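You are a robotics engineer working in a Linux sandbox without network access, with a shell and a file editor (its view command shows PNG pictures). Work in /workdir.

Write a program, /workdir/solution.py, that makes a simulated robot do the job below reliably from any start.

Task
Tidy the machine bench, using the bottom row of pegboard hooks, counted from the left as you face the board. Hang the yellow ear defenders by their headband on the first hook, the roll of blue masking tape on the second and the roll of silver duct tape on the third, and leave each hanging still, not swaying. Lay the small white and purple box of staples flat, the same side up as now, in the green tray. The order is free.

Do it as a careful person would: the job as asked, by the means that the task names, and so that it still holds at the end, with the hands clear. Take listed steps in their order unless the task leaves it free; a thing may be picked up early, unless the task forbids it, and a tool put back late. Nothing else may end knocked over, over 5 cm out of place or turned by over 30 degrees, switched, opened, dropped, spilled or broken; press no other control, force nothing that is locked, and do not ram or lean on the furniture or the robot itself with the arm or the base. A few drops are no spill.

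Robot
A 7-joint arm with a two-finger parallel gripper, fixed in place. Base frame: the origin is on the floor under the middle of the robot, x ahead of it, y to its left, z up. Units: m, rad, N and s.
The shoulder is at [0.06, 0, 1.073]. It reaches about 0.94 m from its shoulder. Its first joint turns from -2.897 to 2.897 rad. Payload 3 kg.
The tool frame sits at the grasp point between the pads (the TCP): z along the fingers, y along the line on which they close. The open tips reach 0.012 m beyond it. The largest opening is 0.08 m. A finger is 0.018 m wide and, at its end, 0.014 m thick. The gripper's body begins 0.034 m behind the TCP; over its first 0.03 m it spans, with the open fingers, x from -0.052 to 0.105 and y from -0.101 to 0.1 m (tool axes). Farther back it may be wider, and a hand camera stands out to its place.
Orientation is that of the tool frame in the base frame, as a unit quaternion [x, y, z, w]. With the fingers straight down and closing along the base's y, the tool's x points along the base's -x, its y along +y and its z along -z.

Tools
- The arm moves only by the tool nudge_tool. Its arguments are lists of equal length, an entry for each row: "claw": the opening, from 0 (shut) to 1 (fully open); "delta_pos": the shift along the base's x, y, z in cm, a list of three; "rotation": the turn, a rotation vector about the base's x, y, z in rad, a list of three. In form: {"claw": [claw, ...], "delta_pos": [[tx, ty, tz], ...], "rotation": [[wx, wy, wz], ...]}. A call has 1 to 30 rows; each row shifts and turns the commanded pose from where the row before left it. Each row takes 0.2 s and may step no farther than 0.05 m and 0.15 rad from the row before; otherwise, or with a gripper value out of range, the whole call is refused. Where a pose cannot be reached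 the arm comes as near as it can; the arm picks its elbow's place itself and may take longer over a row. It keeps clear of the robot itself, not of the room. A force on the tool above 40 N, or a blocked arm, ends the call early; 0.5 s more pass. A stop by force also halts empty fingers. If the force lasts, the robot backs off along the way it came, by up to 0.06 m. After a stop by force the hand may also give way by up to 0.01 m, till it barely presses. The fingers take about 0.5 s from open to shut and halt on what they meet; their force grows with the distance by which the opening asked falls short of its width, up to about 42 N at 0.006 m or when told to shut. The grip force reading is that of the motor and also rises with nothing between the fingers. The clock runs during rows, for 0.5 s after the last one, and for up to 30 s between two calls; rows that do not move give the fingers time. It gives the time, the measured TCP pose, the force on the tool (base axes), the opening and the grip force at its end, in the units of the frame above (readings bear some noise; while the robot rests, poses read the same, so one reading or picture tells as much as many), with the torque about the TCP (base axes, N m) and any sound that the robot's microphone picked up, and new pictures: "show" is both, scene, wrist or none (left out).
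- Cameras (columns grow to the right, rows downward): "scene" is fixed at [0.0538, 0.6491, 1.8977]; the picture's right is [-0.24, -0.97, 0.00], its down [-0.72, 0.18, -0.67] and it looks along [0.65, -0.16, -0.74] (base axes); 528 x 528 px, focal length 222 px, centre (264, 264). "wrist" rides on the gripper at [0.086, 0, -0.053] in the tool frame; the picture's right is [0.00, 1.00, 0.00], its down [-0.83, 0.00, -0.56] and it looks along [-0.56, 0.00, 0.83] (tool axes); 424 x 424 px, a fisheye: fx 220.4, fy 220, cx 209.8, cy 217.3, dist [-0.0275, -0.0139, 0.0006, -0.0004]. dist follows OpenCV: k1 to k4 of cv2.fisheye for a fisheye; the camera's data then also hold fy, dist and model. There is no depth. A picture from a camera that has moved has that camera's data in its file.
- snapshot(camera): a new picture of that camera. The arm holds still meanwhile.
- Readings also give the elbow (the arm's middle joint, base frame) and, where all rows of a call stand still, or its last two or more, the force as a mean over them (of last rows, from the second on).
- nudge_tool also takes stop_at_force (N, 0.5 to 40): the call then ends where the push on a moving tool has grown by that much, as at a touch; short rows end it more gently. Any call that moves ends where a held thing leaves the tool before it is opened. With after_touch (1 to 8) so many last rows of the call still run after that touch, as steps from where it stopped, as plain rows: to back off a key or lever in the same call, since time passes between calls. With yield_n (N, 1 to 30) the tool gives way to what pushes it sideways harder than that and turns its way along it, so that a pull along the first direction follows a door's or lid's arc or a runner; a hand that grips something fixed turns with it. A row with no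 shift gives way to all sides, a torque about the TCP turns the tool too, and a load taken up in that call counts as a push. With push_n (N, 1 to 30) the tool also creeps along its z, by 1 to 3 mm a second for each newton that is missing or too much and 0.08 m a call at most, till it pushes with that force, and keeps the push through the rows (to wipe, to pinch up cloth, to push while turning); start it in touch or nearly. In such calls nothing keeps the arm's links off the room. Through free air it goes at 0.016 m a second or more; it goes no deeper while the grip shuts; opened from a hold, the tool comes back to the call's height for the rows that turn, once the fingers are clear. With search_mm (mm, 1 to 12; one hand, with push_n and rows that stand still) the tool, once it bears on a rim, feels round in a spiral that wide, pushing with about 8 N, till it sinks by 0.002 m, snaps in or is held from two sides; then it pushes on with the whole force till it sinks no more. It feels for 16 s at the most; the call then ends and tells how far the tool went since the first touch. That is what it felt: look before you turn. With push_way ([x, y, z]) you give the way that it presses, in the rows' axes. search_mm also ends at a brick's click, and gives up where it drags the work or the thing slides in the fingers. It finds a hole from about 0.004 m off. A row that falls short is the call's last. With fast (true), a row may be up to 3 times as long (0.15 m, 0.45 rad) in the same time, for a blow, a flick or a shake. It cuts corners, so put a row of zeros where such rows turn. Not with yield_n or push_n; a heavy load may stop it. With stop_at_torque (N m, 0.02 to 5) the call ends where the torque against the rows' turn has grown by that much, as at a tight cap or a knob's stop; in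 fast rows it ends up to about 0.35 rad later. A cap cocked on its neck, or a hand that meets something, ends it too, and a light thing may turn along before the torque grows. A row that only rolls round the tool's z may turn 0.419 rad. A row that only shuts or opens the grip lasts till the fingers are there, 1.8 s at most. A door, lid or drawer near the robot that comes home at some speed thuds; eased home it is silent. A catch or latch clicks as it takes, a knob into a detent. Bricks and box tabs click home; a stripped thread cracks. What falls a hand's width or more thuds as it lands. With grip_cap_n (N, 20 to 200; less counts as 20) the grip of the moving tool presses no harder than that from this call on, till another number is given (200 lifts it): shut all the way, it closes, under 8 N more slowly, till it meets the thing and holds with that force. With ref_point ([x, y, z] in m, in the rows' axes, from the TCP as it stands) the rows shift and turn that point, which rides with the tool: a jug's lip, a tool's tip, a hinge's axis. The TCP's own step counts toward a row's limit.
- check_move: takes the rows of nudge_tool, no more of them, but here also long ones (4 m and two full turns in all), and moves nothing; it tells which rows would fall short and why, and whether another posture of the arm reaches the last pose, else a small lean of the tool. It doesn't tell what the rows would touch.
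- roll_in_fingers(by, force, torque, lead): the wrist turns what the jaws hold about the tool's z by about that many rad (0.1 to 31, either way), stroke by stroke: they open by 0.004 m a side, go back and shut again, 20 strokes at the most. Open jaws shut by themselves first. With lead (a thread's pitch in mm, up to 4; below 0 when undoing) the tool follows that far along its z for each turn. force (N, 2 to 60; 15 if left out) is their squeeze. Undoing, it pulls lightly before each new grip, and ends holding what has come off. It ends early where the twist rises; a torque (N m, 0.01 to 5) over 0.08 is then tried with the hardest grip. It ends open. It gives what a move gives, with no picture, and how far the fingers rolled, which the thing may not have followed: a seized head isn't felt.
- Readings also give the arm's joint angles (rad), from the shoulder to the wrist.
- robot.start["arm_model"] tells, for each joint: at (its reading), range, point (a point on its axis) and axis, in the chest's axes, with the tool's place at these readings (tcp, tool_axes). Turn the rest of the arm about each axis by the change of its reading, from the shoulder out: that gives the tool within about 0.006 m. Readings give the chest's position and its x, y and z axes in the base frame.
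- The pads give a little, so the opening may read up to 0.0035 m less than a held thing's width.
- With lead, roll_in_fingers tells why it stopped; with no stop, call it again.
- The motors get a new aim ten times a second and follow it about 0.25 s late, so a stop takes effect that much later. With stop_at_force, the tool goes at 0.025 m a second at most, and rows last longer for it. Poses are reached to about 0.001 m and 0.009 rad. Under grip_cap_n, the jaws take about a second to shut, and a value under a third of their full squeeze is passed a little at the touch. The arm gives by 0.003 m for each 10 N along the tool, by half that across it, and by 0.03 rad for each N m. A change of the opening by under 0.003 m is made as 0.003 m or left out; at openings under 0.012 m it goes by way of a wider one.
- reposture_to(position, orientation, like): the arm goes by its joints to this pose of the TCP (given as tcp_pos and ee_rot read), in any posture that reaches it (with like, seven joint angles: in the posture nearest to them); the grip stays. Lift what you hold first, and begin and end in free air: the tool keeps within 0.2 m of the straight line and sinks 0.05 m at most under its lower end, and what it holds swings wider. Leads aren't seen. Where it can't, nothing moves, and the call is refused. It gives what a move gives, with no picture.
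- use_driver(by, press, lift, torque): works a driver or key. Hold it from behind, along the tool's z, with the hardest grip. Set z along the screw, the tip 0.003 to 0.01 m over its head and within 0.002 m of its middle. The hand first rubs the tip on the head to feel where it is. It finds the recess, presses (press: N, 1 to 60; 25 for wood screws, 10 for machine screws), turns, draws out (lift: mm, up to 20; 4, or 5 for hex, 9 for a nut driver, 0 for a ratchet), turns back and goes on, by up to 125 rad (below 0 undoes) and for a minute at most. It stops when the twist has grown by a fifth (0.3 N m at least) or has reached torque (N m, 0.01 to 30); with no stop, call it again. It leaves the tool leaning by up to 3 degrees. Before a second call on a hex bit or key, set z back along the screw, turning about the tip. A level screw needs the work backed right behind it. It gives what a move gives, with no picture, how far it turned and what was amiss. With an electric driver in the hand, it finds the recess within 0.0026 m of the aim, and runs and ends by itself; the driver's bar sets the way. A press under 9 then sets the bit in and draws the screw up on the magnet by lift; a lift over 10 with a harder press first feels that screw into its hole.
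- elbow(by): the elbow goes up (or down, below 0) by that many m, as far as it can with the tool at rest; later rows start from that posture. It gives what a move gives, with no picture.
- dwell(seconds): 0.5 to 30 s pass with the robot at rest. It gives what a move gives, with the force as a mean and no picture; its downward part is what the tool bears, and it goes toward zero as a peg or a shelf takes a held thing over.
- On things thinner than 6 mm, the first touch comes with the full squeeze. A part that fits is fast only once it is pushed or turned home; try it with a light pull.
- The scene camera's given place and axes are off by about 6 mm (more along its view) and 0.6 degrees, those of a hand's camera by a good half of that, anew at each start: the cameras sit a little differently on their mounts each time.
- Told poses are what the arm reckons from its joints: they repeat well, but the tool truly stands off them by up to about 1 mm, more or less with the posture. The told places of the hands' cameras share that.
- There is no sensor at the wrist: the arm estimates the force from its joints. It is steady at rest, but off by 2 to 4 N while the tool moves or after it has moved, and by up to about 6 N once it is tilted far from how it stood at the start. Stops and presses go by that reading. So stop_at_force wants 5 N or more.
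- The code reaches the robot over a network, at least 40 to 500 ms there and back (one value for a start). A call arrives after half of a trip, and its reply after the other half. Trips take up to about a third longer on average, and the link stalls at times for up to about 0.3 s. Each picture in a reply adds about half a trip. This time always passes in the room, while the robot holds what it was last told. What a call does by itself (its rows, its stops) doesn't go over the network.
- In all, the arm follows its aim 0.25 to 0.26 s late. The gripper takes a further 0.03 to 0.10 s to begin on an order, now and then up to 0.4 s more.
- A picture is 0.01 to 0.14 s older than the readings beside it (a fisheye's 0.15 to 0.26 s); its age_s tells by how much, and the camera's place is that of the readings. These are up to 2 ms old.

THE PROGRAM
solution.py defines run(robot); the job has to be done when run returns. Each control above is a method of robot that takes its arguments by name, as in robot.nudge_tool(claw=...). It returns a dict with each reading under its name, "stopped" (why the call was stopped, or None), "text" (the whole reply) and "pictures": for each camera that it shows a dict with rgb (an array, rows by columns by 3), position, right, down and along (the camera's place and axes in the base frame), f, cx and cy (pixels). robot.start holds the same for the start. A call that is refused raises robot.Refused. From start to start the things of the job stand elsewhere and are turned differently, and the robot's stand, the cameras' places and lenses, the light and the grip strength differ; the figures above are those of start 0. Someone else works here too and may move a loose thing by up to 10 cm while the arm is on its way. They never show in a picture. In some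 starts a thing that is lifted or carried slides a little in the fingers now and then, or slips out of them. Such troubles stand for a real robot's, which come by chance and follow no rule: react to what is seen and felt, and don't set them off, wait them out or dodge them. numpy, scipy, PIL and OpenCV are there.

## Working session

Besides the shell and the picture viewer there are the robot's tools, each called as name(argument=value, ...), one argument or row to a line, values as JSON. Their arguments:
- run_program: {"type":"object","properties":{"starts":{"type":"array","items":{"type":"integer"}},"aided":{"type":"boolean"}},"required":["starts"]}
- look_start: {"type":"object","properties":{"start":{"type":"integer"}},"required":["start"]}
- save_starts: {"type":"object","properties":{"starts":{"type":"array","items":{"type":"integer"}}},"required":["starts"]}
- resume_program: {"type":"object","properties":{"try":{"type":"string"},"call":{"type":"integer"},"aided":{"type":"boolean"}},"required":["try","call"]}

Start 0 reads:
t: 0.0
tcp_pos: [0.5622, 0.1071, 1.3059]
ee_rot: [0.0, 1.0, 0.0, 0.0]
ft_force: [0.0, 0.0, 0.0]
torque: [0.0, 0.0, 0.0]
width: 0.0799
gripper_force: 0.0
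joint angles: [0.197, -0.099, 0.012, 1.58, 0.002, 1.663, 0.209]
elbow: [0.1089, 0.0109, 1.3958]
chest position: [0.0, -0.0, 1.073]
chest axes: [[1.0, 0.0, 0.0], [0.0, 1.0, 0.0], [0.0, 0.0, 1.0]]
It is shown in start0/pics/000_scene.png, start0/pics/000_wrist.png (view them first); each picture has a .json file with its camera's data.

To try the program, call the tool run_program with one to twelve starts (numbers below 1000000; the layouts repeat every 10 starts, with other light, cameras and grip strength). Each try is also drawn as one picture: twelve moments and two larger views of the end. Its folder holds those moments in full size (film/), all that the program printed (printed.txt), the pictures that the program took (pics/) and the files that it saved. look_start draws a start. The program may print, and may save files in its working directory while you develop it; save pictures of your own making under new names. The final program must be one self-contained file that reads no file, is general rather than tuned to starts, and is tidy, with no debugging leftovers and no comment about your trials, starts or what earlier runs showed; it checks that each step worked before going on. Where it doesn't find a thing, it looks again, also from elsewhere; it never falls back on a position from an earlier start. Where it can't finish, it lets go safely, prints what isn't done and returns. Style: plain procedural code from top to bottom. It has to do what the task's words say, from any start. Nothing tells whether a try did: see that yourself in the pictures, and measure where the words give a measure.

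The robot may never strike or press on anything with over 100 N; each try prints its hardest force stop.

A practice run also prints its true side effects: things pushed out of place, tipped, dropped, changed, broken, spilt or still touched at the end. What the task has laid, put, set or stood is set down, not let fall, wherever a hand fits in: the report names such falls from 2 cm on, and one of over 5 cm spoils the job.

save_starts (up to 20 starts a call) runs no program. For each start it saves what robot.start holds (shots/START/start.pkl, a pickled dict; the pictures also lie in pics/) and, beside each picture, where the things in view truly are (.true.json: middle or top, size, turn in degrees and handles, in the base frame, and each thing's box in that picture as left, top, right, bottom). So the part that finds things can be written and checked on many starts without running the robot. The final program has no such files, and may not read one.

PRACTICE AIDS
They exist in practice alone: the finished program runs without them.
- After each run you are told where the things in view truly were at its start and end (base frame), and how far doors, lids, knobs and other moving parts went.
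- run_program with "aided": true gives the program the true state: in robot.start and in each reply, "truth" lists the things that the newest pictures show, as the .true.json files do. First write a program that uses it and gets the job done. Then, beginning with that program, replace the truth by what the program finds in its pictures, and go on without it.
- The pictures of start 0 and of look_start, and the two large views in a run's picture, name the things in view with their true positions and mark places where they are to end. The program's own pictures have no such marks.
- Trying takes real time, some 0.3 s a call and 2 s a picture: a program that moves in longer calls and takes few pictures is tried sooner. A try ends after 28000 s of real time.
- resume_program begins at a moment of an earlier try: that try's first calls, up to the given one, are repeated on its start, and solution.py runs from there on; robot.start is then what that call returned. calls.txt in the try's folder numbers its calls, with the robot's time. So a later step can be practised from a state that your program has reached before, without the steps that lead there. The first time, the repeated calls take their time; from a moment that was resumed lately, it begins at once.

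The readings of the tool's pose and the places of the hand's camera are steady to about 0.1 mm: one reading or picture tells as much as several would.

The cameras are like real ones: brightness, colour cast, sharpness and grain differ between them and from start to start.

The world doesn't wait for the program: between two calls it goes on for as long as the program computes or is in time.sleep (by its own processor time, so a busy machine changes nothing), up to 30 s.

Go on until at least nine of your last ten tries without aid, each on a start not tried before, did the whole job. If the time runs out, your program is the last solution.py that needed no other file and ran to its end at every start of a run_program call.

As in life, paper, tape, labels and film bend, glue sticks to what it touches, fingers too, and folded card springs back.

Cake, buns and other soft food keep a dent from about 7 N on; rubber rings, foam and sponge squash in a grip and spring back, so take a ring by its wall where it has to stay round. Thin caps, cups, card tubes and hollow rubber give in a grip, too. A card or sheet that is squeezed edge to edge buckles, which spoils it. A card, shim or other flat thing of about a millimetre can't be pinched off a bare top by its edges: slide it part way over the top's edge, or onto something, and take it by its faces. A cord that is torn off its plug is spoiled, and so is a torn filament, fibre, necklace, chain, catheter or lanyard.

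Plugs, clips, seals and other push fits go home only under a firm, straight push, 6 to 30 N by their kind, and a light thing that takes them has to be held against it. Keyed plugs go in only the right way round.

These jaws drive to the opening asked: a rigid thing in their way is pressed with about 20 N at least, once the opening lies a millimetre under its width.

```bash
cd /workdir; ls -laR . | head -50; cat start0/pics/*.json; nproc; free -g; python3 -c "import numpy, scipy, cv2, PIL; print(numpy.__version__, scipy.__version__, cv2.__version__, PIL.__version__)"; pip list 2>/dev/null
```

```text
.:
total 16
drwxr-xr-x  4 agent agent 4096 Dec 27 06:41 .
drwxr-xr-x 22 root  root  4096 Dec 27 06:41 ..
drwxr-xr-x  2 agent agent 4096 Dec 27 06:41 pics
drwxr-xr-x  3 agent agent 4096 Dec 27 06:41 start0

./pics:
total 8
drwxr-xr-x 2 agent agent 4096 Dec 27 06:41 .
drwxr-xr-x 4 agent agent 4096 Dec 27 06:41 ..

./start0:
total 12
drwxr-xr-x 3 agent agent 4096 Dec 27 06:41 .
drwxr-xr-x 4 agent agent 4096 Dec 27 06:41 ..
drwxr-xr-x 2 agent agent 4096 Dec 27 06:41 pics

./start0/pics:
total 668
drwxr-xr-x 2 agent agent   4096 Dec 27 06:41 .
drwxr-xr-x 3 agent agent   4096 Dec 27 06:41 ..
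-rw-r--r-- 1 agent agent    198 Jan  1  1970 000_scene.json
-rw-r--r-- 1 agent agent 394141 Jan  1  1970 000_scene.png
-rw-r--r-- 1 agent agent    271 Jan  1  1970 000_wrist.json
-rw-r--r-- 1 agent agent 266733 Jan  1  1970 000_wrist.png
{"position": [0.0538, 0.6491, 1.8977], "right": [-0.2398, -0.9708, 0.0], "down": [-0.7182, 0.1774, -0.6729], "along": [0.6532, -0.1614, -0.7398], "f": 222.5, "cx": 264.0, "cy": 264.0, "age_s": 0.05}{"position": [0.4757, 0.107, 1.3603], "right": [-0.0, 1.0, -0.0006], "down": [0.8263, 0.0003, 0.5632], "along": [0.5632, -0.0005, -0.8263], "f": 220.4, "cx": 209.8, "cy": 217.3, "fy": 220.0, "dist": [-0.0275, -0.0139, 0.0006, -0.0004], "model": "fisheye", "age_s": 0.226}2
               total        used        free      shared  buff/cache   available
Mem:               3           0           3           0           0           3
Swap:              0           0           0
2.3.5 1.16.1 4.12.0 12.3.0
```

View /workdir/start0/pics/000_scene.png

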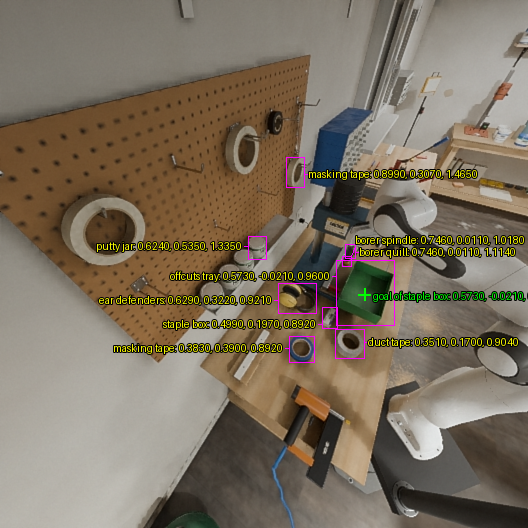

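View /workdir/start0/pics/000_wrist.png

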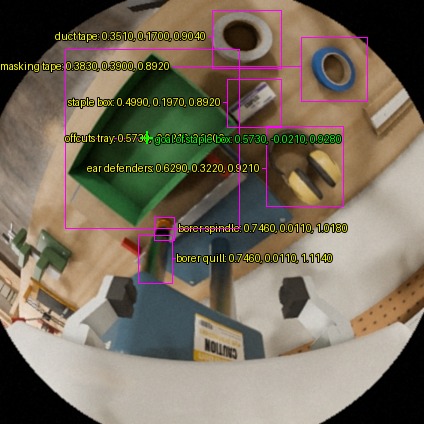

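save_starts(
  starts=[0,1,2,3,4,5,6,7,8,9,10,11,12,13,14,15,16,17,18,19],
)

```text
shots/0: start.pkl, pics/000_scene.true.json, pics/000_wrist.true.json
shots/1: start.pkl, pics/000_scene.true.json, pics/000_wrist.true.json
shots/2: start.pkl, pics/000_scene.true.json, pics/000_wrist.true.json
shots/3: start.pkl, pics/000_scene.true.json, pics/000_wrist.true.json
shots/4: start.pkl, pics/000_scene.true.json, pics/000_wrist.true.json
shots/5: start.pkl, pics/000_scene.true.json, pics/000_wrist.true.json
shots/6: start.pkl, pics/000_scene.true.json, pics/000_wrist.true.json
shots/7: start.pkl, pics/000_scene.true.json, pics/000_wrist.true.json
shots/8: start.pkl, pics/000_scene.true.json, pics/000_wrist.true.json
shots/9: start.pkl, pics/000_scene.true.json, pics/000_wrist.true.json
shots/10: start.pkl, pics/000_scene.true.json, pics/000_wrist.true.json
shots/11: start.pkl, pics/000_scene.true.json, pics/000_wrist.true.json
shots/12: start.pkl, pics/000_scene.true.json, pics/000_wrist.true.json
shots/13: start.pkl, pics/000_scene.true.json, pics/000_wrist.true.json
shots/14: start.pkl, pics/000_scene.true.json, pics/000_wrist.true.json
shots/15: start.pkl, pics/000_scene.true.json, pics/000_wrist.true.json
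shots/16: start.pkl, pics/000_scene.true.json, pics/000_wrist.true.json
shots/17: start.pkl, pics/000_scene.true.json, pics/000_wrist.true.json
shots/18: start.pkl, pics/000_scene.true.json, pics/000_wrist.true.json
shots/19: start.pkl, pics/000_scene.true.json, pics/000_wrist.true.json
```

```bash
cd /workdir; ls shots/0 shots/0/pics; cat shots/0/pics/000_scene.true.json; echo; cat shots/0/pics/000_wrist.true.json; echo; python3 -c "
import pickle
d=pickle.load(open('shots/0/start.pkl','rb'))
for k,v in d.items():
    if k=='pictures':
        for c,p in v.items():
            print(c,{a:(b.shape if a=='rgb' else b) for a,b in p.items()})
    else: print(k,repr(v))
"
```

```text
shots/0:
pics
start.pkl

shots/0/pics:
000_scene.json
000_scene.png
000_scene.true.json
000_wrist.json
000_wrist.png
000_wrist.true.json
{"time_s": 0.0, "things": [{"name": "ear defenders", "centre": [0.629, 0.322, 0.921], "size": [0.126, 0.191, 0.082], "yaw": 141.0, "tilt": 0, "foot_top_z": [0.88, 0.962], "handles": [[0.573, 0.252, 0.897]], "box": [278, 283, 316, 313]}, {"name": "bottom left pegboard hook", "top": [0.36, 0.81, 1.503], "size": [0.006, 0.038], "yaw": -45.0}, {"name": "masking tape", "centre": [0.383, 0.39, 0.892], "size": [0.112, 0.112, 0.025], "yaw": 108.0, "tilt": 0, "foot_top_z": [0.88, 0.905], "box": [289, 336, 314, 362]}, {"name": "bottom second pegboard hook", "top": [0.551, 0.642, 1.502], "size": [0.006, 0.025], "yaw": -45.0}, {"name": "duct tape", "centre": [0.351, 0.17, 0.904], "size": [0.115, 0.115, 0.048], "yaw": 33.0, "tilt": 0, "foot_top_z": [0.88, 0.928], "box": [335, 329, 364, 358]}, {"name": "bottom third pegboard hook", "top": [0.701, 0.468, 1.503], "size": [0.006, 0.038], "yaw": -45.0}, {"name": "staple box", "centre": [0.499, 0.197, 0.892], "size": [0.1, 0.04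, 0.025], "yaw": 133.0, "tilt": 0, "foot_top_z": [0.88, 0.905], "box": [322, 307, 337, 328]}, {"name": "offcuts tray inside", "top": [0.573, -0.021, 0.928], "size": [0.276, 0.176], "yaw": 135.0}, {"name": "borer quill", "centre": [0.746, 0.011, 1.114], "moves": "slides", "axis": [0.0, 0.0, -1.0], "now": -0.0, "shut_open": [0.0, 0.05], "box": [345, 244, 355, 258]}, {"name": "borer spindle", "centre": [0.746, 0.011, 1.018], "moves": "turns", "axis": [0.0, 0.0, 1.0], "pivot": [0.746, 0.011, 1.0], "now": 0.0, "shut_open": [0.0, 360.0], "box": [342, 256, 351, 266]}, {"name": "offcuts tray", "centre": [0.573, -0.021, 0.96], "size": [0.3, 0.2, 0.07], "yaw": 135.0, "tilt": 0, "foot_top_z": [0.925, 0.995], "box": [336, 260, 394, 325]}, {"name": "masking tape", "centre": [0.899, 0.307, 1.465], "size": [0.112, 0.112, 0.025], "yaw": 124.0, "tilt": 93, "foot_top_z": [1.396, 1.534], "box": [286, 157, 304, 187]}, {"name": "putty jar", "centre": [0.624, 0.535, 1.335], "size": [0.064, 0.064, 0.055], "yaw": -44.0, "tilt": 0, "foot_top_z": [1.308, 1.363], "box": [248, 236, 266, 259]}]}
{"time_s": 0.0, "things": [{"name": "ear defenders", "centre": [0.629, 0.322, 0.921], "size": [0.126, 0.191, 0.082], "yaw": 141.0, "tilt": 0, "foot_top_z": [0.88, 0.962], "handles": [[0.573, 0.252, 0.897]], "box": [266, 126, 343, 206]}, {"name": "bottom left pegboard hook", "top": [0.36, 0.81, 1.503], "size": [0.006, 0.038], "yaw": -45.0}, {"name": "masking tape", "centre": [0.383, 0.39, 0.892], "size": [0.112, 0.112, 0.025], "yaw": 108.0, "tilt": 0, "foot_top_z": [0.88, 0.905], "box": [301, 37, 367, 101]}, {"name": "bottom second pegboard hook", "top": [0.551, 0.642, 1.502], "size": [0.006, 0.025], "yaw": -45.0}, {"name": "duct tape", "centre": [0.351, 0.17, 0.904], "size": [0.115, 0.115, 0.048], "yaw": 33.0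, "tilt": 0, "foot_top_z": [0.88, 0.928], "box": [212, 10, 281, 68]}, {"name": "bottom third pegboard hook", "top": [0.701, 0.468, 1.503], "size": [0.006, 0.038], "yaw": -45.0}, {"name": "staple box", "centre": [0.499, 0.197, 0.892], "size": [0.1, 0.04, 0.025], "yaw": 133.0, "tilt": 0, "foot_top_z": [0.88, 0.905], "box": [227, 79, 281, 127]}, {"name": "offcuts tray inside", "top": [0.573, -0.021, 0.928], "size": [0.276, 0.176], "yaw": 135.0}, {"name": "borer quill", "centre": [0.746, 0.011, 1.114], "moves": "slides", "axis": [0.0, 0.0, -1.0], "now": -0.0, "shut_open": [0.0, 0.05], "box": [138, 235, 172, 283]}, {"name": "borer spindle", "centre": [0.746, 0.011, 1.018], "moves": "turns", "axis": [0.0, 0.0, 1.0], "pivot": [0.746, 0.011, 1.0], "now": 0.0, "shut_open": [0.0, 360.0], "box": [154, 217, 174, 240]}, {"name": "offcuts tray", "centre": [0.573, -0.021, 0.96], "size": [0.3, 0.2, 0.07], "yaw": 135.0, "tilt": 0, "foot_top_z": [0.925, 0.995], "box": [65, 49, 239, 228]}, {"name": "masking tape", "centre": [0.899, 0.307, 1.465], "size": [0.112, 0.112, 0.025], "yaw": 124.0, "tilt": 93, "foot_top_z": [1.396, 1.534]}, {"name": "putty jar", "centre": [0.624, 0.535, 1.335], "size": [0.064, 0.064, 0.055], "yaw": -44.0, "tilt": 0, "foot_top_z": [1.308, 1.363]}]}
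stopped None
text 't: 0.0\ntcp_pos: [0.5622, 0.1071, 1.3059]\nee_rot: [0.0, 1.0, 0.0, 0.0]\nft_force: [0.0, 0.0, 0.0]\ntorque: [0.0, 0.0, 0.0]\nwidth: 0.0799\ngripper_force: 0.0\njoint angles: [0.197, -0.099, 0.012, 1.58, 0.002, 1.663, 0.209]\nelbow: [0.1089, 0.0109, 1.3958]\nchest position: [0.0, -0.0, 1.073]\nchest axes: [[1.0, 0.0, 0.0], [0.0, 1.0, 0.0], [0.0, 0.0, 1.0]]'
t 0.0
tcp_pos [0.5622, 0.1071, 1.3059]
ee_rot [0.0, 1.0, 0.0, 0.0]
ft_force [0.0, 0.0, 0.0]
torque [0.0, 0.0, 0.0]
width 0.0799
gripper_force 0.0
joint angles [0.197, -0.099, 0.012, 1.58, 0.002, 1.663, 0.209]
elbow [0.1089, 0.0109, 1.3958]
chest position [0.0, -0.0, 1.073]
chest axes [[1.0, 0.0, 0.0], [0.0, 1.0, 0.0], [0.0, 0.0, 1.0]]
scene {'position': array([0.0538, 0.6491, 1.8977]), 'right': array([-0.2398, -0.9708,  0.    ]), 'down': array([-0.7182,  0.1774, -0.6729]), 'along': array([ 0.6532, -0.1614, -0.7398]), 'f': 222.5, 'cx': 264.0, 'cy': 264.0, 'age_s': 0.05, 'rgb': (528, 528, 3)}
wrist {'position': array([0.4757, 0.107 , 1.3603]), 'right': array([-0.e+00,  1.e+00, -6.e-04]), 'down': array([8.263e-01, 3.000e-04, 5.632e-01]), 'along': array([ 5.632e-01, -5.000e-04, -8.263e-01]), 'f': 220.4, 'cx': 209.8, 'cy': 217.3, 'fy': 220.0, 'dist': array([-0.0275, -0.0139,  0.0006, -0.0004]), 'model': 'fisheye', 'age_s': 0.226, 'rgb': (424, 424, 3)}
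arm_model {'at': [0.19687, -0.10018, 0.01239, 1.579, 0.00122, 1.66312, 0.20926], 'range': [[-2.86234, 2.86234], [-1.72788, 1.72788], [-2.86234, 2.86234], [0.10472, 3.03687], [-2.86234, 2.86234], [-0.57596, 3.12414], [-3.64774, 2.07694]], 'point': [[0.06, 0.0, 0.0], [0.06, 0.0, 0.0], [0.029, -0.0062, 0.3144], [0.1093, 0.0109, 0.3227], [0.4759, 0.0889, 0.4401], [0.4759, 0.0889, 0.4401], [0.5619, 0.1071, 0.3331]], 'axis': [[0.0, 0.0, 1.0], [-0.1956, 0.9807, 0.0], [-0.0981, -0.0196, 0.995], [-0.2077, 0.9782, -0.0012], [0.974, 0.2069, 0.092], [-0.2078, 0.9782, 0.0], [-0.0003, -0.0001, -1.0]], 'slides': [False, False, False, False, False, False, False], 'tcp': [0.5619, 0.1071, 0.2331], 'tool_axes': [[-1.0, 0.0, 0.0003], [0.0, 1.0, -0.0001], [-0.0003, -0.0001, -1.0]]}
```

```bash
cd /workdir; mkdir -p dev; cat > dev/lay.py <<'E'
import json,pickle
for s in range(20):
    d=pickle.load(open(f'shots/{s}/start.pkl','rb'))
    print('== start',s,d['tcp_pos'],d['ee_rot'],d['chest position'],d['joint angles'],d['pictures']['scene']['position'],d['pictures']['scene']['along'],d['pictures']['scene']['f'])
    seen=set()
    for c in ('scene','wrist'):
        for t in json.load(open(f'shots/{s}/pics/000_{c}.true.json'))['things']:
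            k=(t['name'],tuple(t.get('centre',t.get('top'))))
            if k in seen: continue
            seen.add(k)
            if 'borer' in t['name'] : continue
            if s>=11: continue
            print('  ',t['name'],t.get('centre',t.get('top')),t.get('size'),t.get('yaw'),t.get('tilt'),t.get('foot_top_z'),t.get('handles',''))
E
python3 dev/lay.py
python3 -c "
from PIL import Image
for c,n in (('scene',528),('wrist',424)):
  for g in range(2):
    W=Image.new('RGB',(n*3,n*2))
    for i in range(6):
        W.paste(Image.open(f'shots/{g*6+i}/pics/000_{c}.png'),(i%3*n,i//3*n))
    W.save(f'dev/m_{c}{g}.png')
"
```

```text
== start 0 [0.5622, 0.1071, 1.3059] [0.0, 1.0, 0.0, 0.0] [0.0, -0.0, 1.073] [0.197, -0.099, 0.012, 1.58, 0.002, 1.663, 0.209] [0.0538 0.6491 1.8977] [ 0.6532 -0.1614 -0.7398] 222.5
   ear defenders [0.629, 0.322, 0.921] [0.126, 0.191, 0.082] 141.0 0 [0.88, 0.962] [[0.573, 0.252, 0.897]]
   bottom left pegboard hook [0.36, 0.81, 1.503] [0.006, 0.038] -45.0 None None 
   masking tape [0.383, 0.39, 0.892] [0.112, 0.112, 0.025] 108.0 0 [0.88, 0.905] 
   bottom second pegboard hook [0.551, 0.642, 1.502] [0.006, 0.025] -45.0 None None 
   duct tape [0.351, 0.17, 0.904] [0.115, 0.115, 0.048] 33.0 0 [0.88, 0.928] 
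   bottom third pegboard hook [0.701, 0.468, 1.503] [0.006, 0.038] -45.0 None None 
   staple box [0.499, 0.197, 0.892] [0.1, 0.04, 0.025] 133.0 0 [0.88, 0.905] 
   offcuts tray inside [0.573, -0.021, 0.928] [0.276, 0.176] 135.0 None None 
   offcuts tray [0.573, -0.021, 0.96] [0.3, 0.2, 0.07] 135.0 0 [0.925, 0.995] 
   masking tape [0.899, 0.307, 1.465] [0.112, 0.112, 0.025] 124.0 93 [1.396, 1.534] 
   putty jar [0.624, 0.535, 1.335] [0.064, 0.064, 0.055] -44.0 0 [1.308, 1.363] 
== start 1 [0.5703, -0.054, 1.3061] [-0.001, 1.0, 0.0, 0.0] [0.0002, 0.0, 1.073] [-0.045, -0.099, -0.056, 1.58, -0.005, 1.663, -0.103] [ 0.4023 -0.6478  1.8971] [ 0.3958  0.3795 -0.8362] 234.4
   ear defenders [0.723, -0.243, 0.921] [0.126, 0.191, 0.082] 35.0 0 [0.88, 0.962] [[0.672, -0.169, 0.897]]
   bottom left pegboard hook [0.877, 0.268, 1.503] [0.006, 0.038] -90.0 None None 
   masking tape [0.455, -0.027, 0.892] [0.112, 0.112, 0.025] -56.0 0 [0.88, 0.905] 
   bottom second pegboard hook [0.893, 0.014, 1.502] [0.006, 0.025] -90.0 None None 
   duct tape [0.396, -0.196, 0.904] [0.115, 0.115, 0.048] -16.0 0 [0.88, 0.928] 
   bottom third pegboard hook [0.877, -0.214, 1.503] [0.006, 0.038] -90.0 None None 
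   staple box [0.62, 0.027, 0.892] [0.1, 0.04, 0.025] 85.0 0 [0.88, 0.905] 
   offcuts tray inside [0.44, -0.47, 0.928] [0.276, 0.176] 90.0 None None 
   putty jar [0.869, -0.032, 1.335] [0.064, 0.064, 0.055] -94.0 0 [1.308, 1.363] 
   putty jar [0.869, -0.113, 1.335] [0.064, 0.064, 0.055] -89.0 0 [1.308, 1.363] 
   putty jar [0.868, 0.049, 1.335] [0.064, 0.064, 0.055] -96.0 0 [1.308, 1.363] 
   putty jar [0.868, 0.134, 1.335] [0.064, 0.064, 0.055] -91.0 0 [1.308, 1.363] 
== start 2 [0.5634, -0.1012, 1.3065] [0.0, 1.0, 0.0, 0.0] [-0.0001, -0.0001, 1.0729] [-0.161, -0.101, -0.035, 1.578, -0.003, 1.663, -0.195] [0.0527 0.6487 1.897 ] [ 0.4638 -0.2248 -0.857 ] 213.8
   ear defenders [0.516, 0.332, 0.921] [0.126, 0.191, 0.082] 45.0 0 [0.88, 0.962] [[0.453, 0.396, 0.897]]
   bottom left pegboard hook [0.324, 0.845, 1.503] [0.006, 0.038] -45.0 None None 
   masking tape [0.233, 0.378, 0.892] [0.112, 0.112, 0.025] 72.0 0 [0.88, 0.905] 
   bottom second pegboard hook [0.516, 0.677, 1.502] [0.006, 0.025] -45.0 None None 
   duct tape [0.301, 0.12, 0.904] [0.115, 0.115, 0.048] -157.0 0 [0.88, 0.928] 
   bottom third pegboard hook [0.665, 0.504, 1.503] [0.006, 0.038] -45.0 None None 
   staple box [0.378, 0.277, 0.892] [0.1, 0.04, 0.025] -13.0 0 [0.88, 0.905] 
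   offcuts tray inside [0.537, 0.014, 0.928] [0.276, 0.176] 135.0 None None 
   offcuts tray [0.537, 0.014, 0.96] [0.3, 0.2, 0.07] 135.0 0 [0.925, 0.995] 
== start 3 [0.558, -0.124, 1.3065] [0.0, 1.0, 0.0, 0.0] [0.0, 0.0, 1.073] [-0.152, -0.101, -0.086, 1.578, -0.009, 1.663, -0.237] [ 0.2217 -0.646   1.898 ] [ 0.2965  0.6778 -0.6728] 219.1
   ear defenders [0.59, 0.27, 0.921] [0.126, 0.191, 0.082] -116.0 0 [0.88, 0.962] [[0.67, 0.231, 0.897]]
   bottom left pegboard hook [0.36, 0.81, 1.503] [0.006, 0.038] -45.0 None None 
   masking tape [0.231, 0.293, 0.892] [0.112, 0.112, 0.025] 16.0 0 [0.88, 0.905] 
   bottom second pegboard hook [0.551, 0.642, 1.502] [0.006, 0.025] -45.0 None None 
   duct tape [0.353, 0.162, 0.904] [0.115, 0.115, 0.048] -144.0 0 [0.88, 0.928] 
   bottom third pegboard hook [0.701, 0.468, 1.503] [0.006, 0.038] -45.0 None None 
   staple box [0.359, 0.452, 0.892] [0.1, 0.04, 0.025] -90.0 0 [0.88, 0.905] 
   offcuts tray inside [0.573, -0.021, 0.928] [0.276, 0.176] 135.0 None None 
   offcuts tray [0.573, -0.021, 0.96] [0.3, 0.2, 0.07] 135.0 0 [0.925, 0.995] 
== start 4 [0.5703, 0.0547, 1.3061] [0.0, 1.0, 0.0, 0.0] [-0.0002, 0.0, 1.073] [0.098, -0.099, 0.009, 1.58, 0.0, 1.663, 0.106] [0.4007 0.6469 1.8971] [ 0.1033 -0.5257 -0.8444] 224.8
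   ear defenders [0.661, -0.095, 0.921] [0.126, 0.191, 0.082] 82.0 0 [0.88, 0.962] [[0.572, -0.082, 0.897]]
   bottom left pegboard hook [0.827, 0.418, 1.503] [0.006, 0.038] -90.0 None None 
   masking tape [0.331, 0.151, 0.892] [0.112, 0.112, 0.025] 11.0 0 [0.88, 0.905] 
   bottom second pegboard hook [0.843, 0.164, 1.502] [0.006, 0.025] -90.0 None None 
   duct tape [0.414, -0.065, 0.904] [0.115, 0.115, 0.048] 55.0 0 [0.88, 0.928] 
   bottom third pegboard hook [0.827, -0.064, 1.503] [0.006, 0.038] -90.0 None None 
   staple box [0.8, 0.073, 0.892] [0.1, 0.04, 0.025] 170.0 0 [0.88, 0.905] 
   offcuts tray inside [0.39, -0.32, 0.928] [0.276, 0.176] 90.0 None None 
   putty jar [0.819, 0.037, 1.335] [0.064, 0.064, 0.055] -89.0 0 [1.308, 1.363] 
   putty jar [0.819, 0.118, 1.335] [0.064, 0.064, 0.055] -94.0 0 [1.308, 1.363] 
   putty jar [0.818, 0.199, 1.335] [0.064, 0.064, 0.055] -96.0 0 [1.308, 1.363] 
   putty jar [0.818, 0.284, 1.335] [0.064, 0.064, 0.055] -91.0 0 [1.308, 1.363] 
== start 5 [0.5592, -0.1194, 1.3069] [0.0, 1.0, 0.001, 0.001] [0.0001, 0.0002, 1.073] [-0.173, -0.101, -0.058, 1.578, -0.003, 1.663, -0.23] [ 0.222  -0.6459  1.8983] [ 0.334   0.7005 -0.6307] 205.6
   ear defenders [0.613, 0.433, 0.921] [0.126, 0.191, 0.082] -12.0 0 [0.88, 0.962] [[0.632, 0.521, 0.897]]
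   bottom left pegboard hook [0.36, 0.81, 1.503] [0.006, 0.038] -45.0 None None 
   masking tape [0.205, 0.288, 0.892] [0.112, 0.112, 0.025] -9.0 0 [0.88, 0.905] 
   bottom second pegboard hook [0.551, 0.642, 1.502] [0.006, 0.025] -45.0 None None 
   duct tape [0.371, 0.199, 0.904] [0.115, 0.115, 0.048] 39.0 0 [0.88, 0.928] 
   bottom third pegboard hook [0.701, 0.468, 1.503] [0.006, 0.038] -45.0 None None 
   staple box [0.375, 0.445, 0.892] [0.1, 0.04, 0.025] -37.0 0 [0.88, 0.905] 
   offcuts tray inside [0.573, -0.021, 0.928] [0.276, 0.176] 135.0 None None 
   offcuts tray [0.573, -0.021, 0.96] [0.3, 0.2, 0.07] 135.0 0 [0.925, 0.995] 
== start 6 [0.558, 0.1215, 1.3069] [0.001, 1.0, 0.001, 0.0] [0.0, 0.0001, 1.0732] [0.241, -0.101, -0.002, 1.578, 0.002, 1.665, 0.239] [0.0534 0.6494 1.8972] [ 0.5717 -0.1091 -0.8131] 204.2
   ear defenders [0.595, 0.44, 0.921] [0.126, 0.191, 0.082] 6.0 0 [0.88, 0.962] [[0.586, 0.529, 0.897]]
   bottom left pegboard hook [0.36, 0.81, 1.503] [0.006, 0.038] -45.0 None None 
   masking tape [0.175, 0.248, 0.892] [0.112, 0.112, 0.025] -103.0 0 [0.88, 0.905] 
   bottom second pegboard hook [0.551, 0.642, 1.502] [0.006, 0.025] -45.0 None None 
   duct tape [0.355, 0.186, 0.904] [0.115, 0.115, 0.048] 45.0 0 [0.88, 0.928] 
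   bottom third pegboard hook [0.701, 0.468, 1.503] [0.006, 0.038] -45.0 None None 
   staple box [0.447, 0.264, 0.892] [0.1, 0.04, 0.025] -31.0 0 [0.88, 0.905] 
   offcuts tray inside [0.573, -0.021, 0.928] [0.276, 0.176] 135.0 None None 
   offcuts tray [0.573, -0.021, 0.96] [0.3, 0.2, 0.07] 135.0 0 [0.925, 0.995] 
   masking tape [0.899, 0.307, 1.465] [0.112, 0.112, 0.025] 124.0 93 [1.396, 1.534] 
   putty jar [0.624, 0.535, 1.335] [0.064, 0.064, 0.055] -44.0 0 [1.308, 1.363] 
== start 7 [0.561, -0.1127, 1.3063] [0.0, 1.0, 0.0, 0.0] [-0.0001, -0.0, 1.073] [-0.145, -0.101, -0.07, 1.58, -0.007, 1.663, -0.216] [0.0525 0.6478 1.8973] [ 0.4349 -0.3841 -0.8145] 221.0
   ear defenders [0.578, 0.308, 0.921] [0.126, 0.191, 0.082] 46.0 0 [0.88, 0.962] [[0.513, 0.37, 0.897]]
   bottom left pegboard hook [0.36, 0.81, 1.503] [0.006, 0.038] -45.0 None None 
   masking tape [0.177, 0.268, 0.892] [0.112, 0.112, 0.025] -67.0 0 [0.88, 0.905] 
   bottom second pegboard hook [0.551, 0.642, 1.502] [0.006, 0.025] -45.0 None None 
   duct tape [0.291, 0.117, 0.904] [0.115, 0.115, 0.048] -171.0 0 [0.88, 0.928] 
   bottom third pegboard hook [0.701, 0.468, 1.503] [0.006, 0.038] -45.0 None None 
   staple box [0.253, 0.569, 0.892] [0.1, 0.04, 0.025] -57.0 0 [0.88, 0.905] 
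   offcuts tray inside [0.573, -0.021, 0.928] [0.276, 0.176] 135.0 None None 
   offcuts tray [0.573, -0.021, 0.96] [0.3, 0.2, 0.07] 135.0 0 [0.925, 0.995] 
== start 8 [0.5614, -0.11, 1.3062] [0.0, 1.0, 0.0, 0.0] [0.0001, -0.0002, 1.0732] [-0.15, -0.101, -0.061, 1.58, -0.007, 1.663, -0.211] [0.0528 0.6482 1.8971] [ 0.4772 -0.3045 -0.8244] 263.7
   ear defenders [0.618, 0.322, 0.921] [0.126, 0.191, 0.082] 126.0 0 [0.88, 0.962] [[0.545, 0.27, 0.897]]
   bottom left pegboard hook [0.36, 0.81, 1.503] [0.006, 0.038] -45.0 None None 
   masking tape [0.25, 0.345, 0.892] [0.112, 0.112, 0.025] 31.0 0 [0.88, 0.905] 
   bottom second pegboard hook [0.551, 0.642, 1.502] [0.006, 0.025] -45.0 None None 
   duct tape [0.364, 0.221, 0.904] [0.115, 0.115, 0.048] 148.0 0 [0.88, 0.928] 
   bottom third pegboard hook [0.701, 0.468, 1.503] [0.006, 0.038] -45.0 None None 
   staple box [0.287, 0.601, 0.892] [0.1, 0.04, 0.025] -29.0 0 [0.88, 0.905] 
   offcuts tray inside [0.573, -0.021, 0.928] [0.276, 0.176] 135.0 None None 
   offcuts tray [0.573, -0.021, 0.96] [0.3, 0.2, 0.07] 135.0 0 [0.925, 0.995] 
== start 9 [0.5682, 0.0724, 1.3055] [0.0, 1.0, -0.001, -0.001] [-0.0001, 0.0001, 1.073] [0.136, -0.099, 0.005, 1.58, 0.0, 1.663, 0.141] [ 0.0514 -0.4966  1.8974] [ 0.2267  0.5752 -0.786 ] 215.2
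   ear defenders [0.681, -0.077, 0.921] [0.126, 0.191, 0.082] -67.0 0 [0.88, 0.962] [[0.764, -0.042, 0.897]]
   bottom left pegboard hook [0.827, 0.418, 1.503] [0.006, 0.038] -90.0 None None 
   masking tape [0.327, 0.128, 0.892] [0.112, 0.112, 0.025] 122.0 0 [0.88, 0.905] 
   bottom second pegboard hook [0.843, 0.164, 1.502] [0.006, 0.025] -90.0 None None 
   duct tape [0.315, -0.058, 0.904] [0.115, 0.115, 0.048] -31.0 0 [0.88, 0.928] 
   bottom third pegboard hook [0.827, -0.064, 1.503] [0.006, 0.038] -90.0 None None 
   staple box [0.577, 0.28, 0.892] [0.1, 0.04, 0.025] -86.0 0 [0.88, 0.905] 
   offcuts tray inside [0.39, -0.32, 0.928] [0.276, 0.176] 90.0 None None 
   putty jar [0.819, 0.037, 1.335] [0.064, 0.064, 0.055] -89.0 0 [1.308, 1.363] 
   putty jar [0.819, 0.118, 1.335] [0.064, 0.064, 0.055] -94.0 0 [1.308, 1.363] 
   putty jar [0.818, 0.199, 1.335] [0.064, 0.064, 0.055] -96.0 0 [1.308, 1.363] 
   putty jar [0.818, 0.284, 1.335] [0.064, 0.064, 0.055] -91.0 0 [1.308, 1.363] 
== start 10 [0.5619, 0.107, 1.3059] [0.0, 1.0, 0.0, 0.0] [0.0001, -0.0002, 1.0731] [0.117, -0.101, 0.086, 1.58, 0.009, 1.663, 0.204] [ 0.22   -0.6459  1.8978] [ 0.0146  0.6893 -0.7243] 238.6
   ear defenders [0.629, 0.322, 0.921] [0.126, 0.191, 0.082] 141.0 0 [0.88, 0.962] [[0.573, 0.252, 0.897]]
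   bottom left pegboard hook [0.36, 0.81, 1.503] [0.006, 0.038] -45.0 None None 
   masking tape [0.383, 0.39, 0.892] [0.112, 0.112, 0.025] 108.0 0 [0.88, 0.905] 
   bottom second pegboard hook [0.551, 0.642, 1.502] [0.006, 0.025] -45.0 None None 
   duct tape [0.351, 0.17, 0.904] [0.115, 0.115, 0.048] 33.0 0 [0.88, 0.928] 
   bottom third pegboard hook [0.701, 0.468, 1.503] [0.006, 0.038] -45.0 None None 
   staple box [0.499, 0.197, 0.892] [0.1, 0.04, 0.025] 133.0 0 [0.88, 0.905] 
   offcuts tray inside [0.573, -0.021, 0.928] [0.276, 0.176] 135.0 None None 
   offcuts tray [0.573, -0.021, 0.96] [0.3, 0.2, 0.07] 135.0 0 [0.925, 0.995] 
   masking tape [0.899, 0.307, 1.465] [0.112, 0.112, 0.025] 124.0 93 [1.396, 1.534] 
== start 11 [0.5702, -0.0542, 1.3062] [0.0, 1.0, 0.001, 0.0] [-0.0002, 0.0002, 1.073] [-0.04, -0.101, -0.061, 1.58, -0.005, 1.663, -0.101] [ 0.4001 -0.6468  1.8972] [ 0.0283  0.5543 -0.8318] 238.8
== start 12 [0.5629, -0.1015, 1.3062] [0.0, 1.0, 0.0, 0.0] [-0.0001, -0.0001, 1.0728] [-0.161, -0.101, -0.035, 1.58, -0.003, 1.663, -0.197] [ 0.2201 -0.6462  1.8975] [ 0.0043  0.6501 -0.7599] 220.7
== start 13 [0.558, -0.1246, 1.3057] [-0.001, 1.0, -0.001, -0.001] [-0.0, 0.0001, 1.073] [-0.152, -0.099, -0.086, 1.58, -0.01, 1.663, -0.239] [0.0527 0.6482 1.8971] [ 0.4636 -0.3029 -0.8327] 270.4
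== start 14 [0.5702, 0.0554, 1.3066] [-0.001, 1.0, -0.001, 0.0] [-0.0, -0.0001, 1.0729] [0.098, -0.099, 0.009, 1.576, 0.0, 1.665, 0.106] [0.4003 0.6465 1.8973] [ 0.046  -0.5947 -0.8026] 200.3
== start 15 [0.559, -0.1197, 1.3071] [0.001, 1.0, -0.001, 0.001] [-0.0, 0.0, 1.0731] [-0.157, -0.101, -0.072, 1.578, -0.009, 1.663, -0.229] [ 0.2228 -0.6462  1.8986] [ 0.4782  0.66   -0.5794] 213.4
== start 16 [0.5585, 0.1217, 1.3065] [0.0, 1.0, 0.0, 0.0] [0.0, 0.0001, 1.073] [0.241, -0.101, -0.002, 1.58, 0.0, 1.663, 0.239] [0.0526 0.6495 1.8968] [ 0.4427 -0.0906 -0.8921] 220.5
== start 17 [0.5607, -0.1124, 1.3062] [0.0, 1.0, 0.0, 0.0] [-0.0, 0.0, 1.0731] [-0.145, -0.101, -0.072, 1.58, -0.007, 1.663, -0.216] [0.0527 0.6481 1.8972] [ 0.4567 -0.3188 -0.8305] 235.4
== start 18 [0.5612, -0.1102, 1.3063] [0.0, 1.0, 0.0, 0.0] [0.0, 0.0, 1.0731] [-0.155, -0.101, -0.056, 1.58, -0.005, 1.663, -0.211] [0.0531 0.6484 1.8974] [ 0.5356 -0.2711 -0.7998] 259.0
== start 19 [0.5684, 0.0721, 1.3059] [0.0, 1.0, 0.0, 0.0] [-0.0001, 0.0001, 1.0729] [0.129, -0.101, 0.01, 1.58, 0.0, 1.662, 0.14] [ 0.0518 -0.4966  1.8976] [ 0.3097  0.5744 -0.7577] 253.0
```

View /workdir/dev/m_scene0.png

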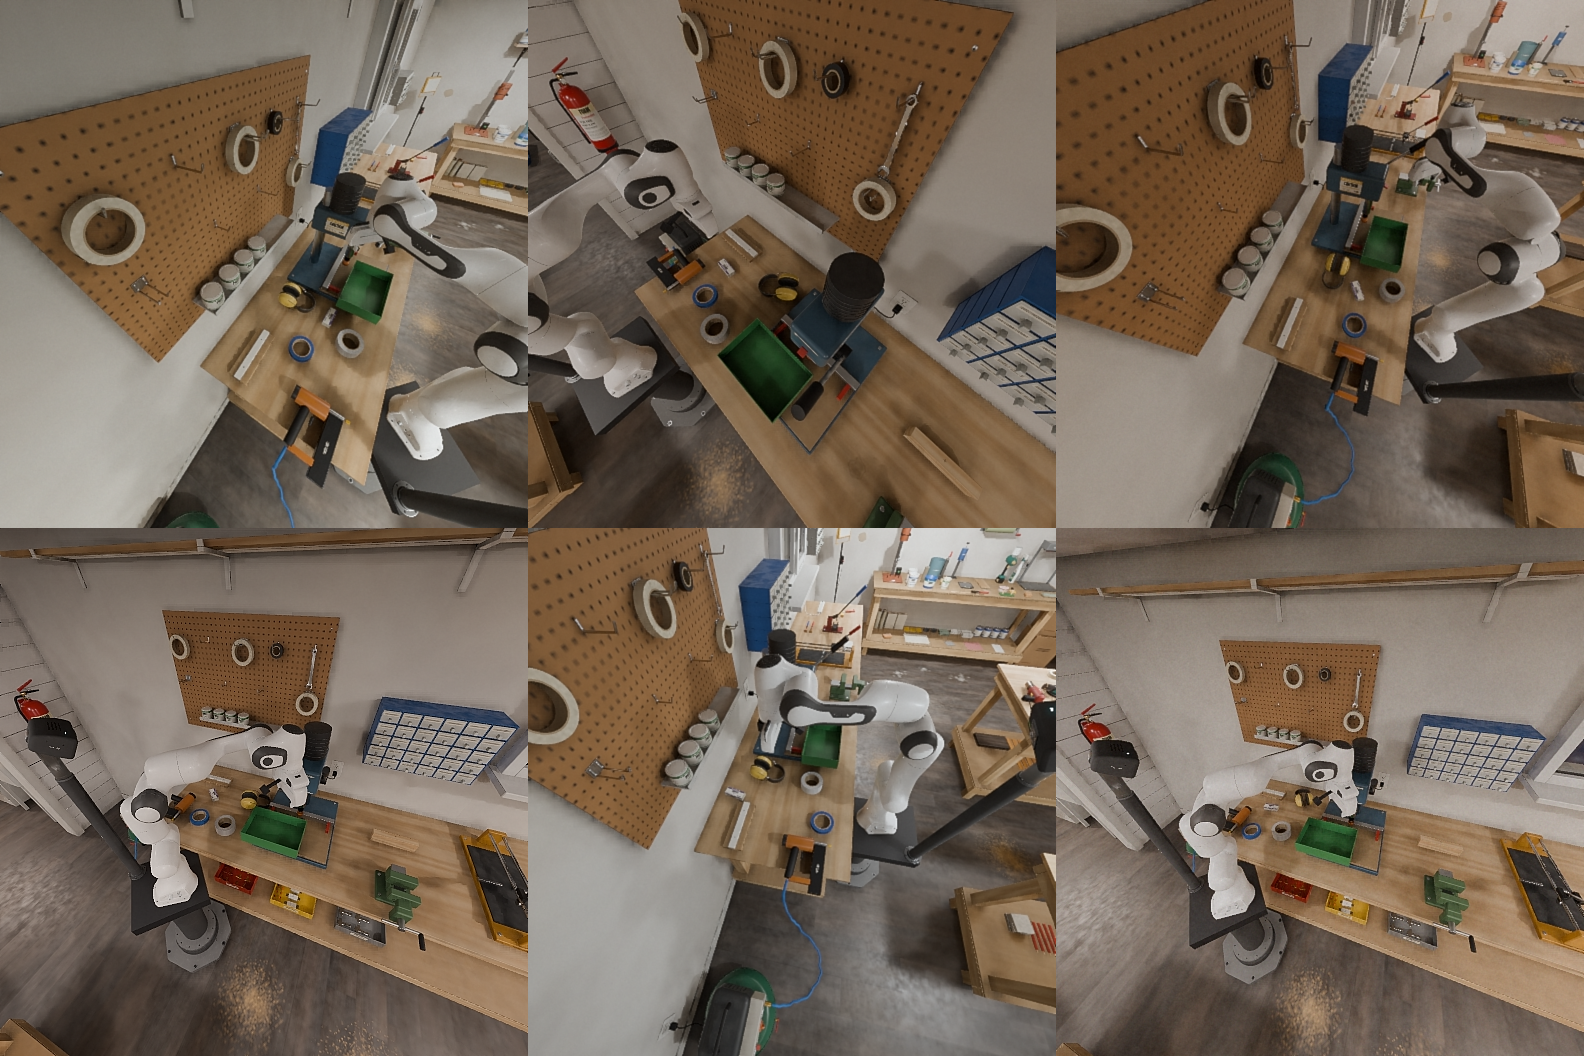

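View /workdir/dev/m_scene1.png

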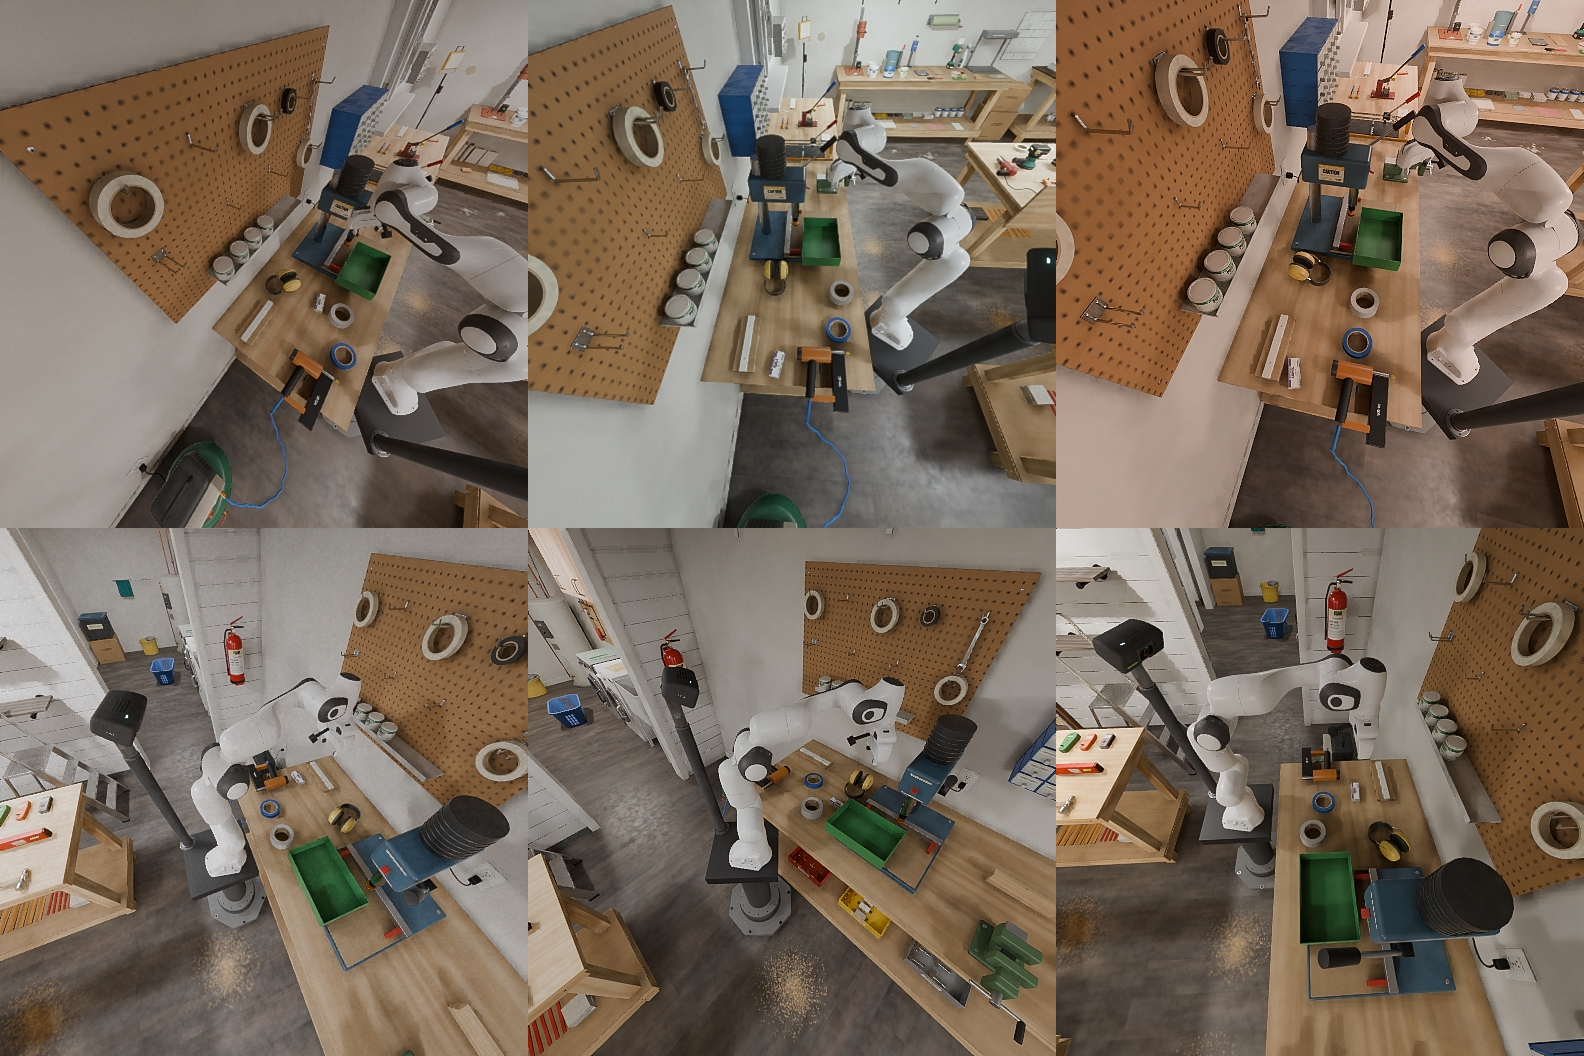

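View /workdir/dev/m_wrist0.png

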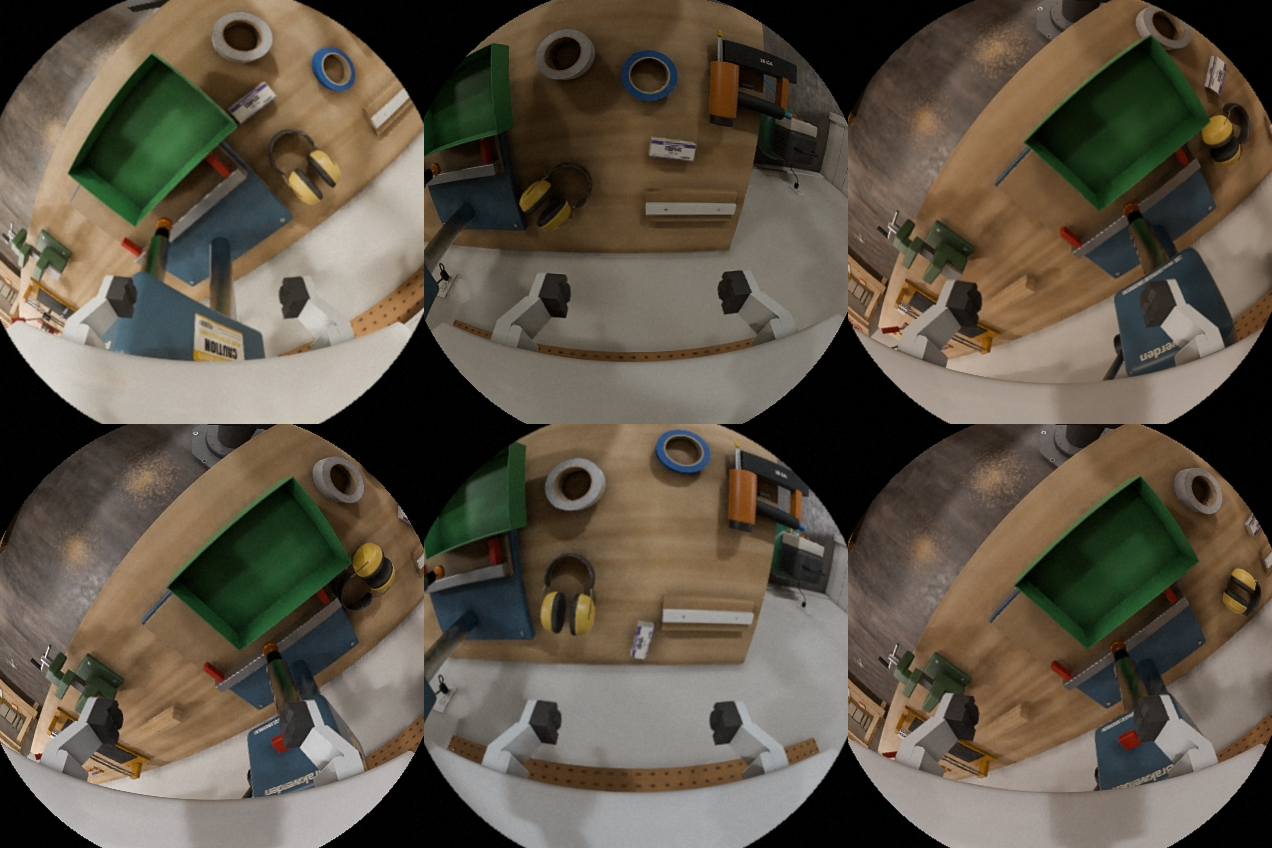

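```bash
cd /workdir; python3 -c "
from PIL import Image
a=Image.open('shots/8/pics/000_scene.png').crop((0,0,400,450)).resize((1200,1350),Image.BICUBIC); a.save('dev/z.png')
"
```

```text
(no output)
```

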